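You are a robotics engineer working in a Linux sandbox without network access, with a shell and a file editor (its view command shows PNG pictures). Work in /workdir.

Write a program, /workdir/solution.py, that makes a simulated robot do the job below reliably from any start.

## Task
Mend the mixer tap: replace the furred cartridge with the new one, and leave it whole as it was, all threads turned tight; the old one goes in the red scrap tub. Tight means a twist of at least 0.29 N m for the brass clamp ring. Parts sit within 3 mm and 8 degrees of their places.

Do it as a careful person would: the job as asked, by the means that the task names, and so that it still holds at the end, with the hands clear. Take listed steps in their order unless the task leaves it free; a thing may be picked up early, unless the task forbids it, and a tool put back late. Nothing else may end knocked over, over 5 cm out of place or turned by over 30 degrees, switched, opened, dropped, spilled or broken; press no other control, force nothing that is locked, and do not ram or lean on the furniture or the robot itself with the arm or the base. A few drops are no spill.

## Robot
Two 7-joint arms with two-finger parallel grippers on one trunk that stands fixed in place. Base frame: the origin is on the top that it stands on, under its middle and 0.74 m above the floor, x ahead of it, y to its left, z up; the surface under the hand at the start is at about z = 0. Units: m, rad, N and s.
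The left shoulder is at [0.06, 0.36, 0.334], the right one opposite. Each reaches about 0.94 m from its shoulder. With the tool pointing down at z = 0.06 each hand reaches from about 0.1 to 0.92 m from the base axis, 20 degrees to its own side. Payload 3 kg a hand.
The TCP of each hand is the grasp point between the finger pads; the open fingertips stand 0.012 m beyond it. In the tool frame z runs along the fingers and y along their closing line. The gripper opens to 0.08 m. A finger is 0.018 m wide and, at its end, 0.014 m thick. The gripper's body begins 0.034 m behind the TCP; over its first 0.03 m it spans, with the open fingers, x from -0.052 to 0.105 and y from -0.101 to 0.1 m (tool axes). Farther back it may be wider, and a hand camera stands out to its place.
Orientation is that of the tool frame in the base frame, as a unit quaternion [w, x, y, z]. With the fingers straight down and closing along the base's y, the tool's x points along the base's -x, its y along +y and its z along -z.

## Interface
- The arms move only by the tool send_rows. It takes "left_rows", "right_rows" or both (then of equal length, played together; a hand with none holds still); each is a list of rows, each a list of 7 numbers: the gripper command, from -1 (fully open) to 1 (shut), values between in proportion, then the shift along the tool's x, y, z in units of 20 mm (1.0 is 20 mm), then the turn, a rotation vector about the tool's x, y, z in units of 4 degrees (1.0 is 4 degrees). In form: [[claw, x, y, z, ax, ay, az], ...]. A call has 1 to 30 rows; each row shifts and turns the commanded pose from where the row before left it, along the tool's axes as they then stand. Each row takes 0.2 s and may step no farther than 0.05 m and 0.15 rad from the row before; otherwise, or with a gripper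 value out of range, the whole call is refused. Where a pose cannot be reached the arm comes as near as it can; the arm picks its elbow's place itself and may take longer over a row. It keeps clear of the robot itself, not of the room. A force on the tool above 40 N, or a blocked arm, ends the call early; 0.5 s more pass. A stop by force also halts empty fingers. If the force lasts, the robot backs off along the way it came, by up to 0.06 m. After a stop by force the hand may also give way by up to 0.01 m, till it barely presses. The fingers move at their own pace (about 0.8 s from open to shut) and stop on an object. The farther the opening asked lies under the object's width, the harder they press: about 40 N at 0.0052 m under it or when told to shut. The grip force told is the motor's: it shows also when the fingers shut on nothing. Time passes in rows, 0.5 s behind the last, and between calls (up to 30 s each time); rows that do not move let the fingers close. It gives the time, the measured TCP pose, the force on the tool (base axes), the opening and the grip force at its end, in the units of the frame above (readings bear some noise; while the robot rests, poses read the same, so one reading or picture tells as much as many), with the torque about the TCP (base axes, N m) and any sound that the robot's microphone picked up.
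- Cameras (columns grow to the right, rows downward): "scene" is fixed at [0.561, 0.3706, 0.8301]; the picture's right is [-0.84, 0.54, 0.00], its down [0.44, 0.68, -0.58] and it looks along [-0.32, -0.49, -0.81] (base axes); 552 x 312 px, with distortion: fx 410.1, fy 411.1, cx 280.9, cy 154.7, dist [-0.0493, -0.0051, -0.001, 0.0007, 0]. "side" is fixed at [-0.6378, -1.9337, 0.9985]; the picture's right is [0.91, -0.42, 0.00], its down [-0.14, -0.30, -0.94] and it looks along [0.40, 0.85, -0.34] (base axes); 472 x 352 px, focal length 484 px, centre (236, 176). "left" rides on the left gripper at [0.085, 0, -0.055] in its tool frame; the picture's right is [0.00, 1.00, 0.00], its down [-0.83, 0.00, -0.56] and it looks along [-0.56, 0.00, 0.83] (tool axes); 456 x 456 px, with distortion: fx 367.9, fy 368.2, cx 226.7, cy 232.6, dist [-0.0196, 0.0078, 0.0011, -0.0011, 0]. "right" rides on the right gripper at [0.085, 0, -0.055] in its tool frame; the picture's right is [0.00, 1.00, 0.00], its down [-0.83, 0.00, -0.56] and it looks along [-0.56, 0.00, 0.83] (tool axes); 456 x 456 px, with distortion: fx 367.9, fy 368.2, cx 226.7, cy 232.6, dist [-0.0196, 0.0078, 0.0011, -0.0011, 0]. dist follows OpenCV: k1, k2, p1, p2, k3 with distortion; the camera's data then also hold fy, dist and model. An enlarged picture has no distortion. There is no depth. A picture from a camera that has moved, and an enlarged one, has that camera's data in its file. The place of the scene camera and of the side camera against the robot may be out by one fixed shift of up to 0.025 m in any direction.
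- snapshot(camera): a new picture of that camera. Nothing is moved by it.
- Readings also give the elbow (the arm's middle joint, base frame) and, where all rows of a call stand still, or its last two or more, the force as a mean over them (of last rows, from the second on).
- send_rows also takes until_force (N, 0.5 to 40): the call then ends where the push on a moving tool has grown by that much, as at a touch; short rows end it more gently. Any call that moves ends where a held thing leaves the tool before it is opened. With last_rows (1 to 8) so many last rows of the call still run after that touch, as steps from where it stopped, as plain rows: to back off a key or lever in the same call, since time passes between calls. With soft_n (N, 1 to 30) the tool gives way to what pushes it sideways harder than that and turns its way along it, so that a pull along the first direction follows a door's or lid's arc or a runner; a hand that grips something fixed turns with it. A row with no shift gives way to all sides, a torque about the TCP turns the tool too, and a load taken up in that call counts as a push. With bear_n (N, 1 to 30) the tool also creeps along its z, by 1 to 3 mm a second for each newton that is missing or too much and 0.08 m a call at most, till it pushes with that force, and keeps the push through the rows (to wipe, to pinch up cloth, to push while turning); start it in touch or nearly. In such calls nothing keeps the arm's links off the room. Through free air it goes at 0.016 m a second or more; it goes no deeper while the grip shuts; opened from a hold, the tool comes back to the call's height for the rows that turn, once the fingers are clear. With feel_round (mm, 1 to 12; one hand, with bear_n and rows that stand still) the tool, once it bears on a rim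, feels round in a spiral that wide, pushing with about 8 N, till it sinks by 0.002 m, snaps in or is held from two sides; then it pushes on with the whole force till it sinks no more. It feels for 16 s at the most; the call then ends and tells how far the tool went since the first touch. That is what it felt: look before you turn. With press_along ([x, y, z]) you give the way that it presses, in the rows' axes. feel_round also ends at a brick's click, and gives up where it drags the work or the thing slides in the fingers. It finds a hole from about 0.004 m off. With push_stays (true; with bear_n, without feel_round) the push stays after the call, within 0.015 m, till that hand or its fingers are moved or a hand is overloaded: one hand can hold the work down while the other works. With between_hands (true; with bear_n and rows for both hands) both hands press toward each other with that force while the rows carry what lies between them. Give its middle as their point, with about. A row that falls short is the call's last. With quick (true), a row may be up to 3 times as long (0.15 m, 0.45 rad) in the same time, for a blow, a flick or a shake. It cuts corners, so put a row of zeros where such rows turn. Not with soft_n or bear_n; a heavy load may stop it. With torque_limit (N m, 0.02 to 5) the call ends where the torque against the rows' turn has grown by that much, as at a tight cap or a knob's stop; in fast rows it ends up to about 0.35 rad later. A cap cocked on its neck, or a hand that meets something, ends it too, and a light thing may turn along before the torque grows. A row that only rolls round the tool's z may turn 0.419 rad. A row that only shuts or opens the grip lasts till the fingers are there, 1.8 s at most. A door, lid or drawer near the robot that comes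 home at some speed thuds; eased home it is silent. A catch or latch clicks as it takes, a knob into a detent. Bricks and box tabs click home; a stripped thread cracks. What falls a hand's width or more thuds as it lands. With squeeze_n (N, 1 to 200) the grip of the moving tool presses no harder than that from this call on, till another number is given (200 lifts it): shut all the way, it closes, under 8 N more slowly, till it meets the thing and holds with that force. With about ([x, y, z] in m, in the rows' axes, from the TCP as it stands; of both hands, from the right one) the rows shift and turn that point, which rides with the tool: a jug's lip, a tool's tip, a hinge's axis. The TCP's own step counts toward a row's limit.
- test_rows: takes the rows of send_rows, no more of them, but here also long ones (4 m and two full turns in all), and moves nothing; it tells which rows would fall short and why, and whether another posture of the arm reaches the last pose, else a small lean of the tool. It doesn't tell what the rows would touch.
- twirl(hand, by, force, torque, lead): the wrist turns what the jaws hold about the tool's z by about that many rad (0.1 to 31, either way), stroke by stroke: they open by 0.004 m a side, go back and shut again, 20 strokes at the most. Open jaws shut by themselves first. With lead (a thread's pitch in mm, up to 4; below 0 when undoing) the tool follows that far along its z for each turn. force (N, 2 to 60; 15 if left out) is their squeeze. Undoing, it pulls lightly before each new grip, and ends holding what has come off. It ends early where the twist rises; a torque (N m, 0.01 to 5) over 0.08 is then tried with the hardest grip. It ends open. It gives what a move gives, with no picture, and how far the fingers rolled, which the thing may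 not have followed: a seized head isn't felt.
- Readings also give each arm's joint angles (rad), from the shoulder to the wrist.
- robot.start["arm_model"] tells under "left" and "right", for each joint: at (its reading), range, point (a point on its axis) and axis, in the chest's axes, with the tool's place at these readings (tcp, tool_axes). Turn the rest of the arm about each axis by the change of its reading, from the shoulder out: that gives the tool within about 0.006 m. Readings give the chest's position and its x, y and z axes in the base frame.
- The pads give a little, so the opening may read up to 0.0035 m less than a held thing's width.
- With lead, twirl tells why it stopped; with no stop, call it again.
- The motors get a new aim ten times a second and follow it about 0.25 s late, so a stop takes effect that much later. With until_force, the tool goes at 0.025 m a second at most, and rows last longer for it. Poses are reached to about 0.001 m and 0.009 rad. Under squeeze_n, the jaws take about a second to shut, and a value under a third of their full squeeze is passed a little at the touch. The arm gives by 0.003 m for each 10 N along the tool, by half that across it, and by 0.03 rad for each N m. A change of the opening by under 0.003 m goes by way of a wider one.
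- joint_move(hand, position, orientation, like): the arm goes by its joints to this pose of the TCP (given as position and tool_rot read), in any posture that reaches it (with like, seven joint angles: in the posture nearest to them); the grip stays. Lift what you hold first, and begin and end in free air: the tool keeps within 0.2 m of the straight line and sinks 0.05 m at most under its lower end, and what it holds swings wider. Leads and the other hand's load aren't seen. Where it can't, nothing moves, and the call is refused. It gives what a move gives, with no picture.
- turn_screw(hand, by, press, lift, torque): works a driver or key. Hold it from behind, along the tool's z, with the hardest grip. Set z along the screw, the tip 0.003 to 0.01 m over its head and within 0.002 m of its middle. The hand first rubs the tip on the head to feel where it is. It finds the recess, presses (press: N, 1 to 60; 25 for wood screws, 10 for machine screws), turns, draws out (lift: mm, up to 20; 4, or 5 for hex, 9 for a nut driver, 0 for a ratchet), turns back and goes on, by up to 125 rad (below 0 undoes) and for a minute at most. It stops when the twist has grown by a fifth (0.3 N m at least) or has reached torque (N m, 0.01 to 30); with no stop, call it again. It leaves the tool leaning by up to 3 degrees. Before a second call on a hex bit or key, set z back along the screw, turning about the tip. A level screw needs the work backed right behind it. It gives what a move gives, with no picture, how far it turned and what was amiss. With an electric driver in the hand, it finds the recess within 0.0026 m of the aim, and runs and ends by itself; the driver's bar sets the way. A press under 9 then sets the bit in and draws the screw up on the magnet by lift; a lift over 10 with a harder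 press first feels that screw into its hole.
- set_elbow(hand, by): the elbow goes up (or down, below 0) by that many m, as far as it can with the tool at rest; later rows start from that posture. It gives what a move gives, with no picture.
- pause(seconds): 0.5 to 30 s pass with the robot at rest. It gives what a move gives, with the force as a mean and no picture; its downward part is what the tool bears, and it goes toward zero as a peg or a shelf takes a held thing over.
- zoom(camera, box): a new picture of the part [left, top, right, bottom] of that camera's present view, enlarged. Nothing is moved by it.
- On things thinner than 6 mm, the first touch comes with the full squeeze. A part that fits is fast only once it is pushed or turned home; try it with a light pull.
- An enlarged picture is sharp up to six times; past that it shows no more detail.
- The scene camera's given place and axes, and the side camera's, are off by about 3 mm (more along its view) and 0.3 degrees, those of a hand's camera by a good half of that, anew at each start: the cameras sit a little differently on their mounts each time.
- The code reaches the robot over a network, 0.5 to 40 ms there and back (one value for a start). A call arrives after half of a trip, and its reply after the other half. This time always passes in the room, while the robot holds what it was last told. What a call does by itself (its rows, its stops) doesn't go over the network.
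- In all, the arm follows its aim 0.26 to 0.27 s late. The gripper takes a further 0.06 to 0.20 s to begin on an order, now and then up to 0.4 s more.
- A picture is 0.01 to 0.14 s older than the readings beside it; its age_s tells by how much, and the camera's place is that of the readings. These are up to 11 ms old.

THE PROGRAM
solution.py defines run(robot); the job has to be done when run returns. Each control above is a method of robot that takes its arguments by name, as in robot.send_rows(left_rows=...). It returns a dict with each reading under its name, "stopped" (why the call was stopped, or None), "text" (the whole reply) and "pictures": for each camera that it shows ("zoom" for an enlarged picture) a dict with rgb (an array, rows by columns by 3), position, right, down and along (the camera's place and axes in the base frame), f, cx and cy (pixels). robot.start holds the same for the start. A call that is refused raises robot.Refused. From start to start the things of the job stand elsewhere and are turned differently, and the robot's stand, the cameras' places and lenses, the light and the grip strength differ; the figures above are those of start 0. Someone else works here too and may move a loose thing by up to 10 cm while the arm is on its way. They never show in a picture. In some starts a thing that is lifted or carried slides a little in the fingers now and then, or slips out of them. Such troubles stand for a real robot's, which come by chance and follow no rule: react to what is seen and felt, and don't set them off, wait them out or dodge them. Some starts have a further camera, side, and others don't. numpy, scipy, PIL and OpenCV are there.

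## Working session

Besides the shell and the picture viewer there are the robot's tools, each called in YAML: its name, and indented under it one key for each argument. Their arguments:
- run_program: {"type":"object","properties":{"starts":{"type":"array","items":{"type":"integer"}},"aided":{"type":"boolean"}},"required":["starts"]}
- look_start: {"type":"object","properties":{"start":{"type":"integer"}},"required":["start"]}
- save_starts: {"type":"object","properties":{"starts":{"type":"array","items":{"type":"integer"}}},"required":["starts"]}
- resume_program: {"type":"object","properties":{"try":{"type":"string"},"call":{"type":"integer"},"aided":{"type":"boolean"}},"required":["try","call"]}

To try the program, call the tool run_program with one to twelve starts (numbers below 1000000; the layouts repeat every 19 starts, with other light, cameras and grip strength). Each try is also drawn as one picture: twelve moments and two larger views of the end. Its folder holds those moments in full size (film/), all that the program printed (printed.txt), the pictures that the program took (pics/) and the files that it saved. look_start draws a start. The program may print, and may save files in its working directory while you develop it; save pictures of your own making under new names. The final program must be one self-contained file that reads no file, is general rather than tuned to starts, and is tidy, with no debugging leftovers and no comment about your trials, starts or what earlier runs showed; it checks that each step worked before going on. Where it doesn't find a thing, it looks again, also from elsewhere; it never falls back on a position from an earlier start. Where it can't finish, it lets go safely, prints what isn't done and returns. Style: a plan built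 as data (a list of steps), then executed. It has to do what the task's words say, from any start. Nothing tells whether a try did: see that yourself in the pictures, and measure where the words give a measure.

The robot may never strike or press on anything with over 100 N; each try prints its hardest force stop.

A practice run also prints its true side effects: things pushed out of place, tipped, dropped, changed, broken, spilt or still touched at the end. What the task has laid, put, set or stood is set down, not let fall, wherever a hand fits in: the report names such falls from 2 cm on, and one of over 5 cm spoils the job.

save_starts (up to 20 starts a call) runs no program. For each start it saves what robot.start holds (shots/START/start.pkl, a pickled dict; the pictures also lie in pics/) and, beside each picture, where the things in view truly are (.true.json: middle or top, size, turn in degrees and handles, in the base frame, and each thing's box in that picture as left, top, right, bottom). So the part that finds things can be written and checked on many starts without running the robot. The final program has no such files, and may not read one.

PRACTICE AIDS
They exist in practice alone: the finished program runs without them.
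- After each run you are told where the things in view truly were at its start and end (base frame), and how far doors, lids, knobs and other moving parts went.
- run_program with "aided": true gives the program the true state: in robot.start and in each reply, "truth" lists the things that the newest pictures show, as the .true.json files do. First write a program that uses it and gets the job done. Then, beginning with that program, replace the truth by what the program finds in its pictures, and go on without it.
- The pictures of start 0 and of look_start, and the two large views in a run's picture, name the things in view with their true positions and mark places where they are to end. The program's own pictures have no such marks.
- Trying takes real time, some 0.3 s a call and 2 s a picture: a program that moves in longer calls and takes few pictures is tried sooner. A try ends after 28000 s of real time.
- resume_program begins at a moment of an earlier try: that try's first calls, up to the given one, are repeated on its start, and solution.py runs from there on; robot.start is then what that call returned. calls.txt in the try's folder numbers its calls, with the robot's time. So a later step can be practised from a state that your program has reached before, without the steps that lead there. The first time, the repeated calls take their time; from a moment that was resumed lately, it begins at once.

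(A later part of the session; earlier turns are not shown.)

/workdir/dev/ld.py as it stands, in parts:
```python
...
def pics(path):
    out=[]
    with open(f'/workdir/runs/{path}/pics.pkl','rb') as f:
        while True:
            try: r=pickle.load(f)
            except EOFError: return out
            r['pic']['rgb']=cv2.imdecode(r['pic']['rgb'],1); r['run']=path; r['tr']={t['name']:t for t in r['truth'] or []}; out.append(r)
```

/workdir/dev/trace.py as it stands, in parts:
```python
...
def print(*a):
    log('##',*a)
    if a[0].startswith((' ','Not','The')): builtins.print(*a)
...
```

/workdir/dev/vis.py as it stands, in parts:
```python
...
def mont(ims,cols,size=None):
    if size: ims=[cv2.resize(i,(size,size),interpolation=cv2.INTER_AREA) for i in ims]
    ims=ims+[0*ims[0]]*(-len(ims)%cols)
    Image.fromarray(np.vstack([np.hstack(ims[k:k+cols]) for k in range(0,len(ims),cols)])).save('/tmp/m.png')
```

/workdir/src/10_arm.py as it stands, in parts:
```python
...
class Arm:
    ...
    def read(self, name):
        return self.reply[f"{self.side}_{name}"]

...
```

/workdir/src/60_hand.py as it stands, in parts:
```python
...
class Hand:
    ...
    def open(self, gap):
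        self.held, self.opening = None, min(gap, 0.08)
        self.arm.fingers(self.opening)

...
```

```bash
cd /workdir && cat dev/trace.py dev/sm.py dev/show.sh dev/ed.py dev/ld.py dev/vis.py dev/xhead.py; ls runs | tail -15; ls runs/022_start19
```

```text
# ======== development tracing
import builtins, pickle, time, traceback
np.set_printoptions(precision=4, suppress=True, linewidth=200)
_log=open('log.txt','w'); _T={}; _pics=[]; _tag=['']; _n=[0]; _t=[0.0]
def log(*a): builtins.print(f'[{_n[0]} {_t[0]:.0f}s]',*a,file=_log,flush=True)
_NAMES={'lever':'mixer lever'}
def print(*a):
    log('##',*a)
    if a[0].startswith((' ','Not','The')): builtins.print(*a)
def true_spot(part):
    t=_T.get(_NAMES.get(part.name,part.name))
    if t is None: return None
    yaw=t['yaw']-90; c=np.array(t['centre'][:2])
    if part.handle: c=c-0.0335*heading(yaw)
    return np.r_[c,t['foot_top_z'][0],yaw]
class _Robot:
    def __init__(s,r): s.r=r; s.start=r.start; s.Refused=r.Refused
    def __getattr__(s,name):
        def call(**k):
            try: rep=getattr(s.r,name)(**k)
            except s.r.Refused as e: log('REFUSED',name,str(e)[:200]); raise
            _n[0]+=1; _t[0]=rep.get('time',_t[0])
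            for t in rep.get('truth') or []:
                if 'tilt' not in t or 'centre' not in t: continue
                o=_T.get(t['name']); h=_job[0].hand.held
                if o and norm(np.array(o['centre'])-t['centre'])>0.006 and not(h and _NAMES.get(h.name,h.name)==t['name']) and (o['centre'][2]<0.05 or t['centre'][2]<0.05): log('MOVED',t['name'],o['centre'],'->',t['centre'],t['yaw'],'tilt',t['tilt'])
                _T[t['name']]=t
            if name in('snapshot','zoom'):
                j=_job[0]; pic=dict(list(rep['pictures'].values())[0]); pic['rgb']=cv2.imencode('.png',np.asarray(pic['rgb'],np.uint8))[1]
                with open('pics.pkl','ab') as f: pickle.dump(dict(n=_n[0],tag=_tag[0],kind=name,pic=pic,pose=j.arm.pose,gap=j.arm.gap,mount=j.hand.mount,truth=rep.get('truth'),held=j.hand.held and j.hand.held.name,foot=j.hand.foot,twist=j.hand.twist,tap=j.room.tap,tint=j.room.table_tint,spots={p.name:(p.place,p.spot) for p in j.parts.values()}),f)
            elif name=='test_rows':
                if 'fall short' in rep['text']: log('   test:',rep['text'][rep['text'].index('fall short'):][:130])
            elif 'left_position' in rep:
                o={a:b for a,b in k.items() if not a.endswith('rows') and a not in('position','orientation','like','hand')}
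                rows=k.get('left_rows',[]); w,x,y,z=rep['left_tool_rot']
                e=(Rotation.from_quat([x,y,z,w])*Rotation.from_matrix(DOWN)).as_euler('ZYX',degrees=True)
                log('    ',name[:4],len(rows),o or '',np.array(rep['left_position']),e.round(1),'F',rep.get('left_mean force',rep['left_ft_force']),'T',rep['left_wrist_torque'][2],'gap',rep['left_finger_gap'],('gf',rep['left_finger_force']) if 'squeeze_n' in k and rows[0][0]==1 else '',('STOP '+rep['stopped'][:160]) if rep['stopped'] else '',('HEARD '+str(rep['heard'])) if rep.get('heard') else '', ('q'+str(np.round(rep['left_joint angles'],1))) if len(rows)>4 and not o or name=='joint_move' else '', rep['text'][:400].replace('\n',' ') if 'feel_round' in k else '')
            return rep
        return call
_job=[None]; _init=Job.__init__
def _new(s,robot): _job[0]=s; _init(s,robot)
Job.__init__=_new
def _tr(part):
    t=_T.get(_NAMES.get(part.name,part.name)); return None if t is None else (true_spot(part),t['tilt'])
def _wrapf(name,show):
    f=globals()[name]
    def g(*a):
        r=f(*a)
        try: log(name,*show(a,r))
        except Exception as e: log('TRACE',name,repr(e))
        return r
    globals()[name]=g
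def _hand(a,r):
    v,part,pose,foot,twist=a; t=_tr(part)
    return part.name,'shift',(1000*r[0]).round(1),'seen',round(r[1],2),*(() if t is None else ('true',(1000*(axes(pose).T@(t[0][:3]-pose[:3])-foot)).round(1),round(wrap(t[0][3]-pose[3]-twist),1),'tilt',t[1]))
_wrapf('measure_in_hand',_hand)
_wrapf('measure',lambda a,r:(a[1].name,r[0],'seen',round(r[1],2),'was',a[1].spot,'true',_tr(a[1])))
_wrapf('measure_on_tap',lambda a,r:(a[1].name,'rise',round(1000*r[0],1),'seen',round(r[1],2),'true',_tr(a[1])))
_wrapf('lever_by_dots',lambda a,r:(r,_tr(_job[0].parts['lever'])))
_wrapf('find_tub',lambda a,r:(r,_T.get('red scrap tub',{}).get('centre')))
_wrapf('adjust_tap',lambda a,r:(len(a[0]),r))
_wrapf('find_plates',lambda a,r:([(float(round(s,1)),p.round(3).tolist()) for s,p in r],))
def _tagged(cls,name):
    f=getattr(cls,name)
    def g(s,*a):
        old=_tag[0]; _tag[0]=name+''.join(' '+x.name for x in a if isinstance(x,Part))
        try: return f(s,*a)
        finally:
            _tag[0]=old
            if name=='find_window': log('window',s.window)
    setattr(cls,name,g)
for _m in ('sees_on_tap','find','pick_up','find_tub','over_tub','find_window'): _tagged(Job,_m)
_tagged(Hand,'look_at_load')
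_run=run
def run(robot):
    try: _run(_Robot(robot))
    except Exception: log(traceback.format_exc()); raise
import sys,re,glob
for f in sorted(glob.glob(f'/workdir/runs/{sys.argv[1]}_start*/log.txt'),key=lambda f:int(re.search(r'start(\d+)',f).group(1))):
    L=open(f).read().split('\n'); print('==',f.split('/')[-2]); steps=[]; sounds=''
    for i,l in enumerate(L):
        if re.search(r'## [a-zA-Z]',l): steps.append(re.match(r'\[(\d+) (\d+)s',l).group(2))
        if '##  ' in l or 'Not done' in l or 'MOVED' in l or 'REFUSED' in l or 'Error' in l or 'TRACE' in l: print('  ',l[:170])
        elif 'HEARD' in l:
            h=l[l.index('HEARD')+6:].split('  ')[0].strip(); sounds+=f" {h[:30]}@{l[1:l.index(' ')]}"
        elif 'measure_in_hand' in l and 'true' in l:
            v=[float(x) for x in re.findall(r'-?\d+\.?\d*',l[l.index('true'):])]
            seen=float(re.search(r'seen (\S+)',l).group(1))
            if abs(v[0])>2 or abs(v[2])>2 or v[4]>1 or seen<0.75: print('   SLID',l[:150])
        elif 'measure_on_tap' in l and float(re.search(r'seen (\S+)',l).group(1))<0.72: print('  ',l[:150])
        if 'STOP' in l and 'by as much as was asked' not in l and 'torque grew' not in l and 'twist' not in l: print('  ',l[:14],l[l.index('STOP'):][:130])
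    gf=re.findall(r"'gf', ([\d.]+)",'\n'.join(L))
    print('   sounds',sounds,'| gf',gf[:1]); print('   times',' '.join(steps),'| tests failed',sum('test:' in l for l in L))
#!/bin/bash
awk -v a=$2 -v b=$3 '{n=substr($1,2)+0; if(n>=a&&n<=b) print}' /workdir/runs/$1/log.txt | sed -E 's/STOP stopped in /STOP /; s/\(left hand\): //; s/the force on the tool changed by as much as was asked.*(HEARD.*)?/touch \1/; s/ +/ /g; s/\{.squeeze_n.: 200\}/fingers/' | cut -c1-${4:-200}
import re
def sub(f,a,b,cnt=1):
    f='/workdir/src/'+f+'.py'; s=open(f).read(); assert a in s,(f,a); open(f,'w').write(s.replace(a,b,cnt))
def subdef(f,name,new):
    f='/workdir/src/'+f+'.py'; s=open(f).read(); m=re.search(r'^( *)def '+name+r'\(',s,re.M); assert m,(f,name)
    i=m.start(); ind=m.group(1)
    m2=re.compile(r'\n\n+(?='+ind+r'(?:def |@|# ---|class )|\S)|\n*\Z').search(s,i)
    new=new.strip('\n')
    open(f,'w').write(s[:i]+new+s[m2.start():] if new else s[:i]+s[m2.end():])
import pickle,glob,os
def load(*names):
    src=''.join(open(f).read() for f in sorted(glob.glob('/workdir/src/*.py')))
    g={'__name__':'sol'}; import sys,types
    m=types.ModuleType('sol'); sys.modules['sol']=m; exec(compile(src,'sol','exec'),m.__dict__); return m.__dict__
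def d14(s): return pickle.load(open(f'/workdir/runs/014_start{s}/data.pkl','rb'))
S14=(0,1,2,4,5,11,12,17)
import cv2,numpy as np
def pics(path):
    out=[]
    with open(f'/workdir/runs/{path}/pics.pkl','rb') as f:
        while True:
            try: r=pickle.load(f)
            except EOFError: return out
            r['pic']['rgb']=cv2.imdecode(r['pic']['rgb'],1); r['run']=path; r['tr']={t['name']:t for t in r['truth'] or []}; out.append(r)
import sys; sys.path.insert(0,'/workdir/dev'); from ld import *; G=load(); globals().update(G)
from PIL import Image
np.set_printoptions(precision=2,suppress=True,linewidth=170)
PARTS={p.name:p for p in make_parts().values()}
def tspot(r,name):
    t=r['tr'].get({'lever':'mixer lever'}.get(name,name))
    if t is None: return None
    yaw=t['yaw']-90; c=np.array(t['centre'][:2])
    if name=='lever': c=c-0.0335*heading(yaw)
    if 'cartridge' in name: c=c-0.0015*heading(yaw)
    return np.r_[c,t['foot_top_z'][0],yaw]
def draw(view,shape,turn,origin,hidden=None,sc=1,col=(0,255,0)):
    im=cv2.resize(view.rgb.astype(np.uint8),None,fx=sc,fy=sc,interpolation=cv2.INTER_CUBIC); P=shape.points@turn.T+origin
    seen=shape.in_sight(shape.points,(view.eye-origin)@turn)
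    if hidden: seen&=~hidden(P)
    for u in (view.project(P[seen])+0.5)*sc-0.5: cv2.circle(im,tuple(np.int32(np.round(u*16))),12,col,-1,cv2.LINE_AA,4)
    return im
def mont(ims,cols,size=None):
    if size: ims=[cv2.resize(i,(size,size),interpolation=cv2.INTER_AREA) for i in ims]
    ims=ims+[0*ims[0]]*(-len(ims)%cols)
    Image.fromarray(np.vstack([np.hstack(ims[k:k+cols]) for k in range(0,len(ims),cols)])).save('/tmp/m.png')

import builtins, pickle
np.set_printoptions(precision=4, suppress=True, linewidth=200)
_log=open('log.txt','w')
def log(*a,**k): builtins.print(*a,file=_log,flush=True,**k)
class R:
    def __init__(s,r,start):
        s.r=r; s.Refused=r.Refused; s.start=dict(r.start); s.T={}
        if 'arm_model' not in s.start:
            s.start['arm_model']=pickle.load(open(f'/workdir/shots/{start}/start.pkl','rb'))['arm_model']
    def __getattr__(s,name):
        def call(**k):
            rep=getattr(s.r,name)(**k)
            for t in rep.get('truth') or []: s.T[t['name']]=t
            if 'left_position' in rep and name not in('snapshot','zoom'):
                o={a:b for a,b in k.items() if not a.endswith('rows') and a not in('position','orientation','like','hand')}
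                w,x,y,z=rep['left_tool_rot']; e=(Rotation.from_quat([x,y,z,w])*Rotation.from_matrix(DOWN)).as_euler('ZYX',degrees=True)
                log(name[:4],len(k.get('left_rows',[])),o or '',np.array(rep['left_position']),e.round(1),'F',rep.get('left_mean force',rep['left_ft_force']),'T',rep['left_wrist_torque'],'gap',rep['left_finger_gap'],'STOP' if rep['stopped'] else '',rep.get('heard') or '')
            return rep
        return call
    def tr(s,*names):
        s.snapshot(camera='left')
        for n in names:
            t=s.T.get(n); log('   TRUE',n,t and (t['centre'],t['yaw'],'tilt',t['tilt'],t['foot_top_z']))
021_start4
021_start6
021_start9
022_start19
022_start20
022_start21
022_start22
022_start23
022_start24
022_start25
022_start26
022_start27
022_start28
022_start29
022_start4
calls.txt
film
film.png
log.txt
pics
pics.pkl
printed.txt
solution.py
```

```bash
cd /workdir && dev/show.sh 022_start19 28 62 230 | grep -v test: ; cat runs/022_start19/printed.txt | tail -20
```

```text
[29 33s] adjust_tap 4 (array([ 0.3398, 0.0001, -0.0005, -179.9177]), array([ 0.0007, 0.001 , -0.0014, -0.0019, -0.0015, -0.0008]))
[29 33s] ## take off the lever
[30 35s] send 1 fingers [ 0.3373 -0.0008 0.2699] [-152.4 10.1 -0.1] F [-0.07, 0.08, 0.1] T -0.02 gap 0.0619 
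[32 41s] send 23 [0.3405 0.0003 0.2009] [-2.1 0.2 -0.1] F [-0.4, 0.2, 0.1] T -0.02 gap 0.0619 q[-0.9 0.2 1.8 2.5 -0.3 0.7 1.1] 
[33 41s] send 1 [0.3402 0.0001 0.1911] [-2.2 0.2 -0.1] F [0.1, -0.1, -0.7] T 0.02 gap 0.0619 
[34 44s] send 8 {'until_force': 4} [ 0.3395 -0.0002 0.1531] [-2.2 0.1 -0.1] F [-0.4, 1.0, 0.1] T -0.04 gap 0.0619 
[35 45s] send 1 fingers [0.3396 0. 0.1528] [-2.1 0.1 -0. ] F [-0.13, 0.11, 0.09] T 0.01 gap 0.0412 ('gf', 30.3) HEARD pop 
[36 48s] send 10 {'until_force': 25} [0.3394 0.0006 0.1723] [-2.1 0.1 -0. ] F [-0.1, 0.3, -0.3] T 0.0 gap 0.0412 
[37 49s] send 3 [0.3393 0.0003 0.1849] [-2.2 0.1 -0.1] F [0.2, -0.3, -1.2] T 0.05 gap 0.0412 
[38 50s] send 1 [0.3396 0.0008 0.1999] [-2.1 0.1 -0. ] F [0.2, -0.5, -1.9] T 0.0 gap 0.0412 
[40 53s] send 10 [0.3605 0.1608 0.0743] [-43.6 0.1 0.1] F [0.7, 0.2, -0.5] T -0.02 gap 0.0412 q[-0.9 0.4 1.2 2.7 -1.1 0.5 0.6] 
[41 54s] send 2 [0.3606 0.1604 0.0745] [-43.6 0.1 0.1] F [0.05, -0.16, -1.02] T -0.01 gap 0.0412 
[43 54s] lever_by_dots [ 0.3597 0.1609 0.0602 -221.1402] (array([ 0.3613, 0.16 , 0.06 , -221. ]), 0)
[43 54s] measure_in_hand lever shift [0. 0. 0.5] seen 0.86 true [-0.6 0.2 0.2] 0.4 tilt 0
[44 57s] send 11 {'until_force': 3.0} [0.3599 0.1607 0.0392] [-43.6 0.1 0.1] F [-0.7, -0.6, -1.2] T 0.01 gap 0.0407 STOP row 9 touch 
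[44 57s] ## something lies where the lever was to go
[45 63s] send 30 {'until_force': 20} [0.3595 0.1607 0.1877] [-43.6 0.1 -0. ] F [-0.5, -0.3, -1.1] T -0.01 gap 0.0407 
[46 64s] send 3 {'until_force': 20} [0.3592 0.1609 0.2021] [-43.5 0.1 -0. ] F [0.1, 0.0, -1.1] T -0.02 gap 0.0407 
[48 68s] send 9 [0.4599 0.2812 0.0764] [-21.2 -0.2 -0.2] F [-0.9, 0.1, -1.1] T -0.04 gap 0.0407 q[-1.2 0.6 1.2 2.6 -1.1 0.6 0.6] 
[49 69s] send 2 [0.4598 0.2807 0.0761] [-21.3 -0. -0.2] F [-0.12, -0.09, -1.02] T 0.02 gap 0.0407 
[51 69s] lever_by_dots None (array([ 0.459 , 0.2812, 0.014 , -190. ]), 20)
[51 69s] measure_in_hand lever shift [-3.1 0. 6.3] seen 0.43 true [ 1.2 0.4 47.8] 9.2 tilt 20
[52 71s] send 11 {'until_force': 3.0} [0.4602 0.2799 0.0387] [-21.2 -0. -0.2] F [0.2, -0.4, -0.7] T 0.03 gap 0.0407 STOP row 9 touch 
[52 71s] ## something lies where the lever was to go
[53 78s] send 30 {'until_force': 20} [0.4589 0.2808 0.1865] [-21.2 -0. -0.2] F [-0.6, -0.6, -0.4] T 0.01 gap 0.0407 
[54 79s] send 3 {'until_force': 20} [0.4599 0.2805 0.2017] [-21.2 -0. -0.2] F [0.1, 0.0, -0.8] T 0.0 gap 0.0407 
[56 83s] send 10 [0.5592 0.2596 0.0756] [-61.2 0.1 0.4] F [-0.2, -0.3, 0.1] T 0.0 gap 0.0407 q[-1. 0.8 1.1 2.3 -1.1 0.8 -0.1] 
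[57 84s] send 2 [0.5592 0.2596 0.0758] [-61.1 0.1 0.4] F [-0.44, 0.07, -0.83] T -0.01 gap 0.0407 
[59 84s] lever_by_dots None (array([ 0.5585, 0.2613, 0.016 , -230. ]), 18)
[59 84s] measure_in_hand lever shift [-2.7 0. 11.7] seen 0.48 true [ 2. -0.1 45.6] 8.9 tilt 18
[60 87s] send 11 {'until_force': 3.0} [0.5592 0.2598 0.0384] [-61.1 0.1 0.4] F [-0.1, -0.4, -1.3] T 0.01 gap 0.0407 STOP row 9 touch 
[60 87s] ## something lies where the lever was to go
[61 93s] send 30 {'until_force': 20} [0.5589 0.2606 0.1857] [-61.1 0.1 0.4] F [-0.2, 0.2, -0.6] T -0.02 gap 0.0407 
[62 95s] send 3 {'until_force': 20} [0.5589 0.2605 0.2009] [-61.1 0.1 0.4] F [-0.2, -0.5, -0.7] T 0.0 gap 0.0407 
  something lies where the lever was to go
  something lies where the lever was to go
  something lies where the lever was to go
  something lies where the lever was to go
  something lies where the lever was to go
  something lies where the lever was to go
  something lies where the lever was to go
  something lies where the lever was to go
  something lies where the lever was to go
  something lies where the lever was to go
  something lies where the lever was to go
  something lies where the lever was to go
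Not done: take off the lever; take off the chrome dome; take off the red stop ring; unscrew the brass clamp ring; put the furred cartridge in the scrap tub; look at the new cartridge; fit the new cartridge; set the brass clamp ring on its thread; tighten the brass clamp ring; fit the red stop ring; fit the chrome dome; fit the lever; take the hand away
```

View /workdir/runs/022_start19/film.png

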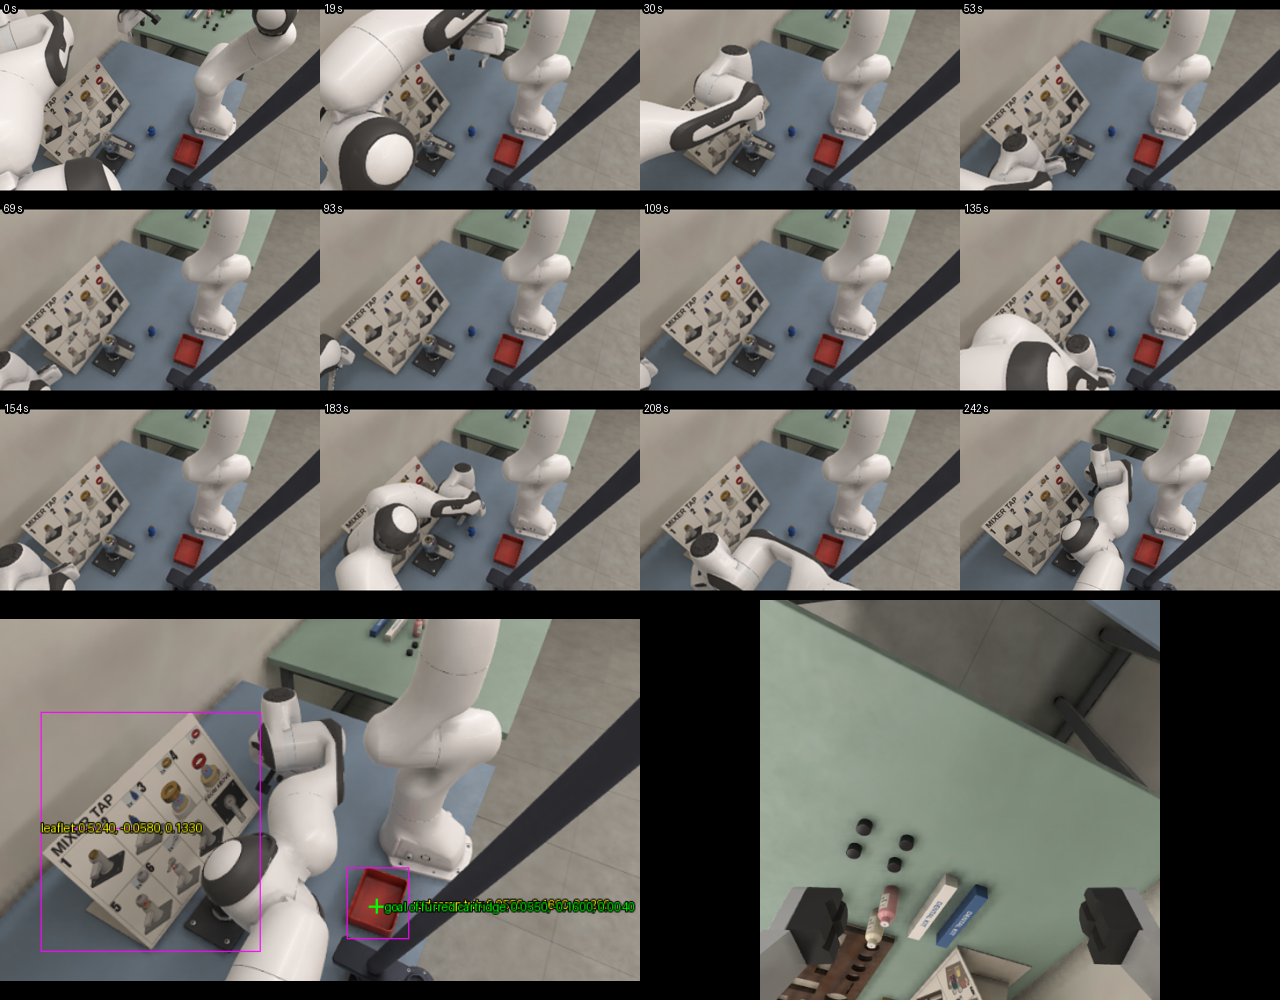

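```bash
cd /workdir && cat > /tmp/a.py <<'E'
exec(open('dev/vis.py').read())
P=[r for r in pics('022_start19') if r['n']>=41 and r['kind']=='snapshot']
for r in P: print(r['n'],r['tag'],r['gap'],r['pose'],r['tr'].get('mixer lever'))
mont([r['pic']['rgb'] for r in P[:9]],3,420)
E
python3 /tmp/a.py
```

```text
42 look_at_load 0.0412 [  0.36   0.16   0.07 -43.58   0.15   0.06] {'name': 'mixer lever', 'centre': [0.336, 0.182, 0.077], 'size': [0.042, 0.109, 0.033], 'yaw': -131.0, 'tilt': 0, 'foot_top_z': [0.06, 0.093]}
50 look_at_load 0.0407 [  0.46   0.28   0.08 -21.32  -0.04  -0.23] {'name': 'mixer lever', 'centre': [0.426, 0.287, 0.048], 'size': [0.042, 0.109, 0.033], 'yaw': -100.0, 'tilt': 20, 'foot_top_z': [0.014, 0.082]}
58 look_at_load 0.0407 [  0.56   0.26   0.08 -61.08   0.08   0.35] {'name': 'mixer lever', 'centre': [0.537, 0.287, 0.049], 'size': [0.042, 0.109, 0.033], 'yaw': -140.0, 'tilt': 18, 'foot_top_z': [0.016, 0.082]}
66 look_at_load 0.0407 [  0.52   0.36   0.07 -10.56   0.32  -0.26] {'name': 'mixer lever', 'centre': [0.483, 0.36, 0.049], 'size': [0.042, 0.109, 0.033], 'yaw': -89.0, 'tilt': 15, 'foot_top_z': [0.018, 0.08]}
74 look_at_load 0.0407 [   0.14   -0.02    0.07 -127.79    0.      0.26] {'name': 'mixer lever', 'centre': [0.161, 0.01, 0.049], 'size': [0.042, 0.109, 0.033], 'yaw': 153.0, 'tilt': 12, 'foot_top_z': [0.021, 0.076]}
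82 look_at_load 0.0407 [  0.2    0.08   0.07 -73.42   0.32   0.05] {'name': 'mixer lever', 'centre': [0.183, 0.113, 0.053], 'size': [0.042, 0.109, 0.033], 'yaw': -152.0, 'tilt': 7, 'foot_top_z': [0.031, 0.076]}
88 look_at_load 0.0407 [  0.36   0.26   0.07 -28.24  -0.14  -0.08] {'name': 'mixer lever', 'centre': [0.323, 0.273, 0.057], 'size': [0.042, 0.109, 0.033], 'yaw': -107.0, 'tilt': 1, 'foot_top_z': [0.039, 0.074]}
100 look_at_load 0.0407 [ 0.4   0.36  0.07 -9.98 -0.12 -0.1 ] {'name': 'mixer lever', 'centre': [0.361, 0.36, 0.059], 'size': [0.042, 0.109, 0.033], 'yaw': -89.0, 'tilt': 0, 'foot_top_z': [0.042, 0.076]}
116 look_at_load 0.0407 [  0.32  -0.26   0.07 -97.13  -0.02  -0.32] {'name': 'mixer lever', 'centre': [0.318, -0.221, 0.06], 'size': [0.042, 0.109, 0.033], 'yaw': -176.0, 'tilt': 0, 'foot_top_z': [0.043, 0.077]}
128 look_at_load 0.0407 [  0.26   0.18   0.08 -52.21   0.05   0.1 ] {'name': 'mixer lever', 'centre': [0.233, 0.207, 0.062], 'size': [0.042, 0.109, 0.033], 'yaw': -131.0, 'tilt': 0, 'foot_top_z': [0.045, 0.079]}
208 look_at_load 0.0407 [  0.1    0.1    0.08 -91.3   -0.16   0.  ] {'name': 'mixer lever', 'centre': [0.094, 0.138, 0.059], 'size': [0.042, 0.109, 0.033], 'yaw': -170.0, 'tilt': 3, 'foot_top_z': [0.039, 0.079]}
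322 look_at_load 0.0407 [  0.4   -0.36   0.07 -94.46   0.16  -0.01] {'name': 'mixer lever', 'centre': [0.396, -0.322, 0.057], 'size': [0.042, 0.109, 0.033], 'yaw': -173.0, 'tilt': 0, 'foot_top_z': [0.04, 0.074]}
```

View /tmp/m.png

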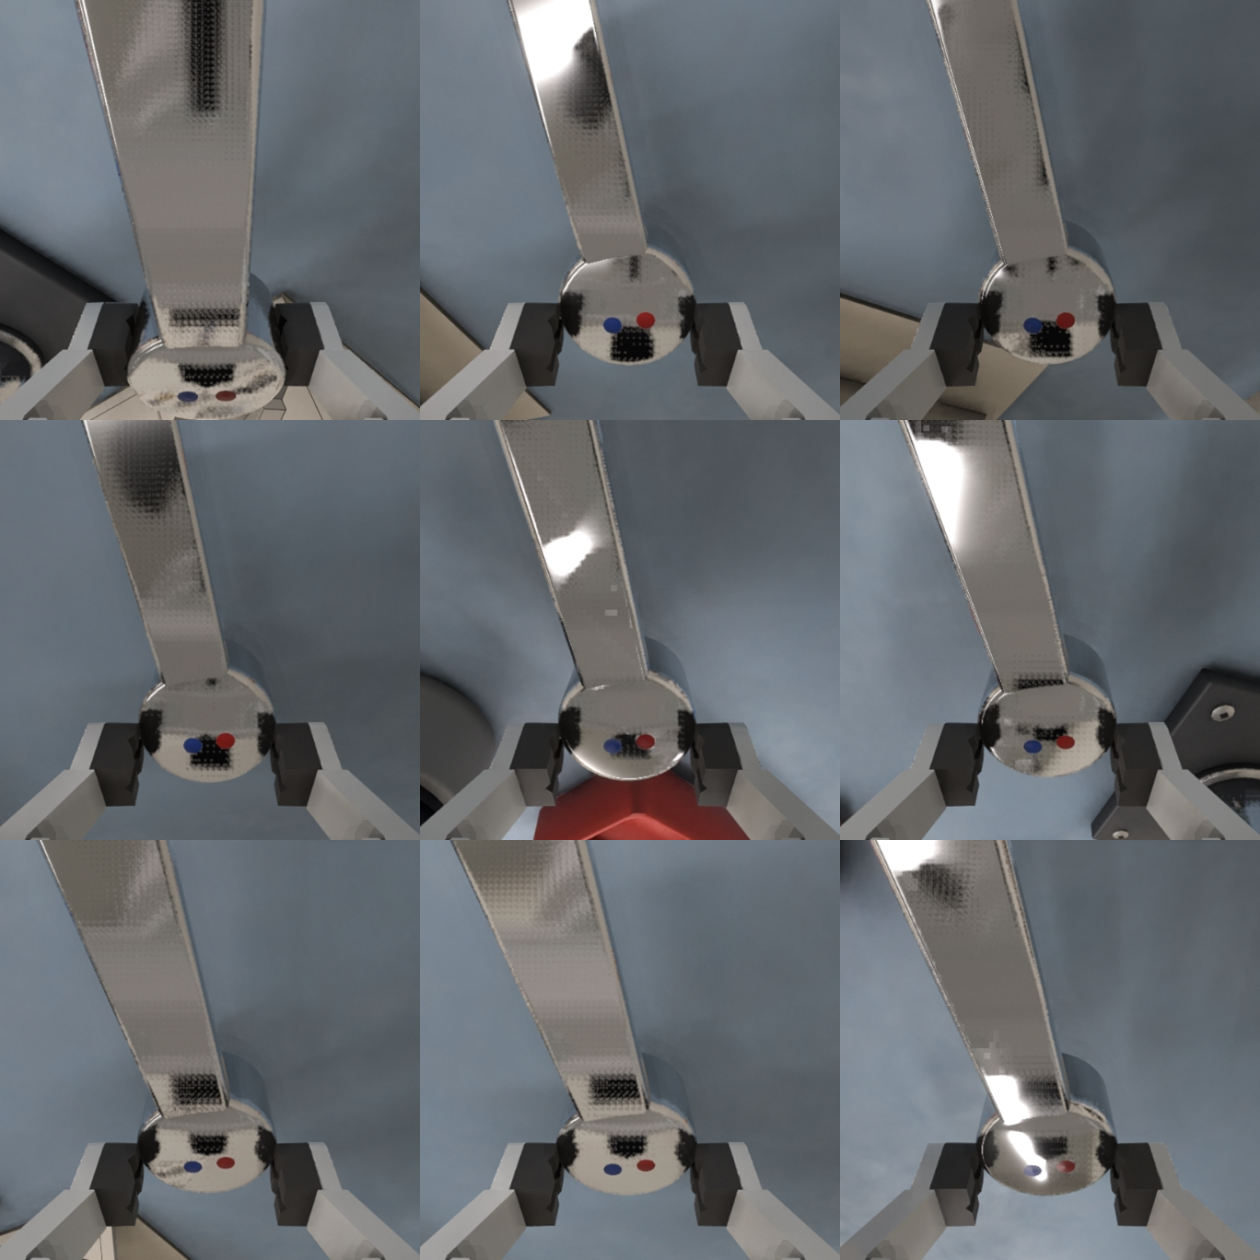

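```bash
cd /workdir && dev/show.sh 022_start26 215 275 230 | grep -v test: 
```

```text
[216 277s] send 1 [ 0.2072 -0.0412 0.1441] [-79.9 0.2 0.1] F [-0.8, -0.2, -0.6] T 0.0 gap 0.048 
[217 278s] send 2 [ 0.2072 -0.0412 0.1441] [-79.9 0.2 0.1] F [-0.11, 0.38, 0.23] T 0.01 gap 0.048 
[219 278s] measure new cartridge [ 0.2072 -0.0408 0. 352. ] seen 1.0 was [ 0.2072 -0.0408 0. 352. ] true (array([ 0.209, -0.041, 0. , -9. ]), 0)
[220 280s] send 6 [ 0.2068 -0.0409 0.0907] [-79.9 0.2 0. ] F [0.4, -1.0, -0.2] T -0.01 gap 0.048 q[-0. 0.4 1.1 2.6 -0.9 0.5 0.4] 
[221 282s] send 4 {'until_force': 4} [ 0.2069 -0.0412 0.0732] [-79.9 0.2 0.1] F [0.0, 0.6, 0.2] T 0.0 gap 0.048 
[222 283s] send 1 fingers [ 0.2069 -0.0412 0.0732] [-79.9 0.2 0. ] F [-0.11, -0.14, 0.26] T -0.02 gap 0.0083 ('gf', 33.1) 
[223 284s] send 3 [ 0.2068 -0.0404 0.0852] [-79.9 0.2 0.1] F [-0.1, 0.3, 0.0] T 0.01 gap 0.0083 
[224 285s] send 3 [ 0.2067 -0.0402 0.1231] [-79.9 0.2 0. ] F [-0.5, 0.8, -0.7] T -0.01 gap 0.0083 
[225 286s] send 3 [ 0.2071 -0.0409 0.1353] [-80. 0.2 0.1] F [-0.6, -0.2, -0.4] T -0.02 gap 0.0083 
[226 288s] send 5 [ 0.2072 -0.0404 0.2 ] [-79.9 0.2 0. ] F [0.4, 0.1, -1.3] T -0.03 gap 0.0083 q[-0.7 0.5 1.8 2.6 -0.7 0.8 0.3] 
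[228 294s] send 21 [0.3703 0.2046 0.2016] [8.7 0.1 0.1] F [-0.2, -0.5, -0.1] T -0.02 gap 0.0003 STOP row 14 the held thing left the tool; the commanded pose is now the measured one HEARD thud q[-1.7 0.7 2.1 2.8 -0.8 0.9 1.2] 
[228 294s] ## the new cartridge has left the fingers
[229 295s] send 1 fingers [0.3703 0.2041 0.2015] [8.6 0.2 0. ] F [-0.05, -0.09, 0.06] T 0.02 gap 0.012 
[231 297s] send 9 [0.3811 0.1982 0.2792] [-27. 19.2 0. ] F [0.7, -0.3, -0.9] T 0.03 gap 0.012 q[-1.4 0.8 2. 2.5 -0.6 1.5 0.5] 
[232 298s] send 2 [0.3808 0.1983 0.2794] [-26.9 19. -0.1] F [-0.1, 0.02, -0.3] T 0.0 gap 0.012 
[234 298s] measure new cartridge [ 0.309 0.1247 0. 79. ] seen 1.0 was [ 0.37 0.2047 0. 80.5789] true (array([ 0.309, 0.127, 0. , 79. ]), 0)
[235 300s] send 1 fingers [0.3808 0.1983 0.2794] [-26.9 19. -0.1] F [0.03, -0.15, 0.27] T 0.02 gap 0.0479 
[237 304s] send 16 [0.3083 0.1251 0.1427] [-113.4 0.3 0. ] F [-0.2, -0.8, 0.1] T 0.01 gap 0.0479 q[-1.1 1. 1.7 2.8 -1.3 1.1 -0.4] 
[238 305s] send 2 [0.3084 0.1252 0.1427] [-113.3 0.1 0.1] F [0.12, -0.16, -0.22] T -0.01 gap 0.0479 
[240 305s] measure new cartridge [ 0.3092 0.1255 0. 79. ] seen 0.98 was [ 0.309 0.1247 0. 79. ] true (array([ 0.309, 0.127, 0. , 79. ]), 0)
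[241 307s] send 6 [0.308 0.1252 0.0901] [-113.3 0.1 0.1] F [0.1, 0.3, -0.9] T 0.05 gap 0.0479 q[-1. 1. 1.4 2.8 -1.5 1. -0.3] 
[242 308s] send 1 [0.3098 0.1259 0.0911] [-113.3 0.1 0.1] F [-0.1, -0.2, -0.6] T 0.0 gap 0.0479 
[243 310s] send 8 {'until_force': 4} [0.309 0.1255 0.0525] [-113.3 0.1 0.1] F [-0.3, 0.3, -0.3] T -0.03 gap 0.0479 
[244 311s] send 1 fingers [0.3091 0.1256 0.0524] [-113.3 0.1 0.1] F [0.1, -0.3, -0.15] T -0.02 gap 0.023 ('gf', 33.2) 
[245 312s] send 3 [0.309 0.1253 0.0635] [-113.3 0.1 0.1] F [0.1, 0.1, -0.6] T 0.03 gap 0.023 
[246 313s] send 3 [0.3096 0.1255 0.1018] [-113.3 0.1 0.1] F [0.4, 0.3, 0.5] T 0.0 gap 0.0001 
[246 313s] ## the new cartridge has left the fingers
[247 314s] send 1 fingers [0.3097 0.1255 0.1016] [-113.3 -0. -0.4] F [-0.08, -0.17, 0.13] T 0.07 gap 0.0243 
[248 319s] send 20 {'until_force': 20} [0.3102 0.1256 0.2003] [-113.3 -0. -0.4] F [-0.4, -0.4, -0.5] T -0.01 gap 0.0243 
[250 322s] send 13 [0.3196 0.117 0.2796] [-43.2 19.1 -0.3] F [-0.5, 0.2, -0.5] T 0.0 gap 0.0243 q[-1.2 0.7 2.1 2.5 -0.5 1.4 0.5] 
[251 323s] send 2 [0.3194 0.1173 0.2796] [-43.3 19.1 -0. ] F [0.06, -0.07, 0.23] T 0.02 gap 0.0243 
[253 323s] measure new cartridge [ 0.3059 0.1253 0. 77. ] seen 0.98 was [ 0.3096 0.1254 0. -281. ] true (array([ 0.306, 0.127, 0. , 78. ]), 0)
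[254 325s] send 1 fingers [0.3194 0.1173 0.2796] [-43.3 19.1 -0. ] F [0.19, -0.17, 0.24] T -0.01 gap 0.0481 
[256 328s] send 14 [0.3053 0.1253 0.1427] [-115.3 -0.1 -0.2] F [-0.2, 0.3, 0.6] T -0.01 gap 0.0481 q[-1.1 1. 1.7 2.8 -1.3 1.1 -0.4] 
[257 329s] send 2 [0.3053 0.1254 0.1428] [-115.2 -0.1 -0.1] F [0.09, 0.12, -0.08] T 0.03 gap 0.0481 
[259 329s] measure new cartridge [ 0.3054 0.1257 0. 77. ] seen 0.98 was [ 0.3059 0.1253 0. 77. ] true (array([ 0.306, 0.127, 0. , 78. ]), 0)
[260 331s] send 6 [0.3057 0.1257 0.0911] [-115.2 -0.1 -0.1] F [-0.6, -0.4, 1.0] T 0.02 gap 0.0481 q[-1. 1. 1.5 2.8 -1.4 1. -0.3] 
[261 334s] send 8 {'until_force': 4} [0.3057 0.125 0.0516] [-115.2 -0.1 -0.1] F [0.0, -1.0, -0.8] T 0.0 gap 0.0481 
[262 335s] send 1 fingers [0.3056 0.1249 0.0516] [-115.2 -0.1 -0.1] F [-0.2, 0.2, 0.3] T 0.03 gap 0.0231 ('gf', 32.7) 
[263 336s] send 3 [0.3059 0.1251 0.0635] [-115.2 -0.1 -0.1] F [0.0, 0.9, -0.3] T -0.03 gap 0.0231 
[264 337s] send 3 [0.3057 0.125 0.1021] [-115.2 -0.1 -0.2] F [-0.1, 0.2, -0.3] T 0.02 gap 0.0231 
[266 341s] send 17 [ 0.3417 -0.0012 0.2003] [-12.2 0.2 -0. ] F [0.6, -0.4, -0.7] T -0.01 gap 0.0231 q[-0.8 0.5 1.7 2.5 -0.7 0.9 1.2] 
[267 342s] send 2 [ 0.3417 -0.0011 0.2003] [-12.3 0.2 -0. ] F [-0.23, 0.18, -0.64] T -0.01 gap 0.0231 
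[268 342s] measure_in_hand new cartridge shift [ 0.7 0. -1.6] seen 0.89 true [ 1.7 -0.5 -0.3] 0.1 tilt 0
[269 343s] send 2 [ 0.3412 -0.0016 0.1885] [-12.3 0.2 0.1] F [-1.2, 0.6, -1.0] T 0.0 gap 0.0231 
[270 344s] send 1 [ 0.3412 -0.0006 0.1876] [-12.2 0.2 -0. ] F [0.2, 0.6, -0.1] T 0.02 gap 0.0231 
[271 350s] send 30 {'until_force': 3.0} [0.3417 0.0002 0.1429] [-12.2 0.2 -0. ] F [0.2, 0.2, -0.7] T 0.01 gap 0.0231 
[272 353s] send 10 {'until_force': 3.0} [ 0.3409 -0.0002 0.1325] [-12.2 0.2 -0. ] F [-0.1, 1.2, 0.7] T -0.02 gap 0.0231 STOP row 9 touch 
[273 354s] send 7 {'bear_n': 5.0, 'soft_n': 1.5} [ 0.3409 -0.0005 0.1325] [-12.2 0.1 0.1] F [-0.78, 1.13, 4.96] T 0.0 gap 0.0231 
[274 356s] send 1 fingers [ 0.341 -0.0004 0.1325] [-12.2 0.2 -0. ] F [-0.06, -0.02, 0.03] T 0.02 gap 0.042 
[275 357s] send 3 [ 0.3404 -0.0002 0.1437] [-12.2 0.2 -0. ] F [0.0, -0.9, -0.5] T -0.05 gap 0.042 
```

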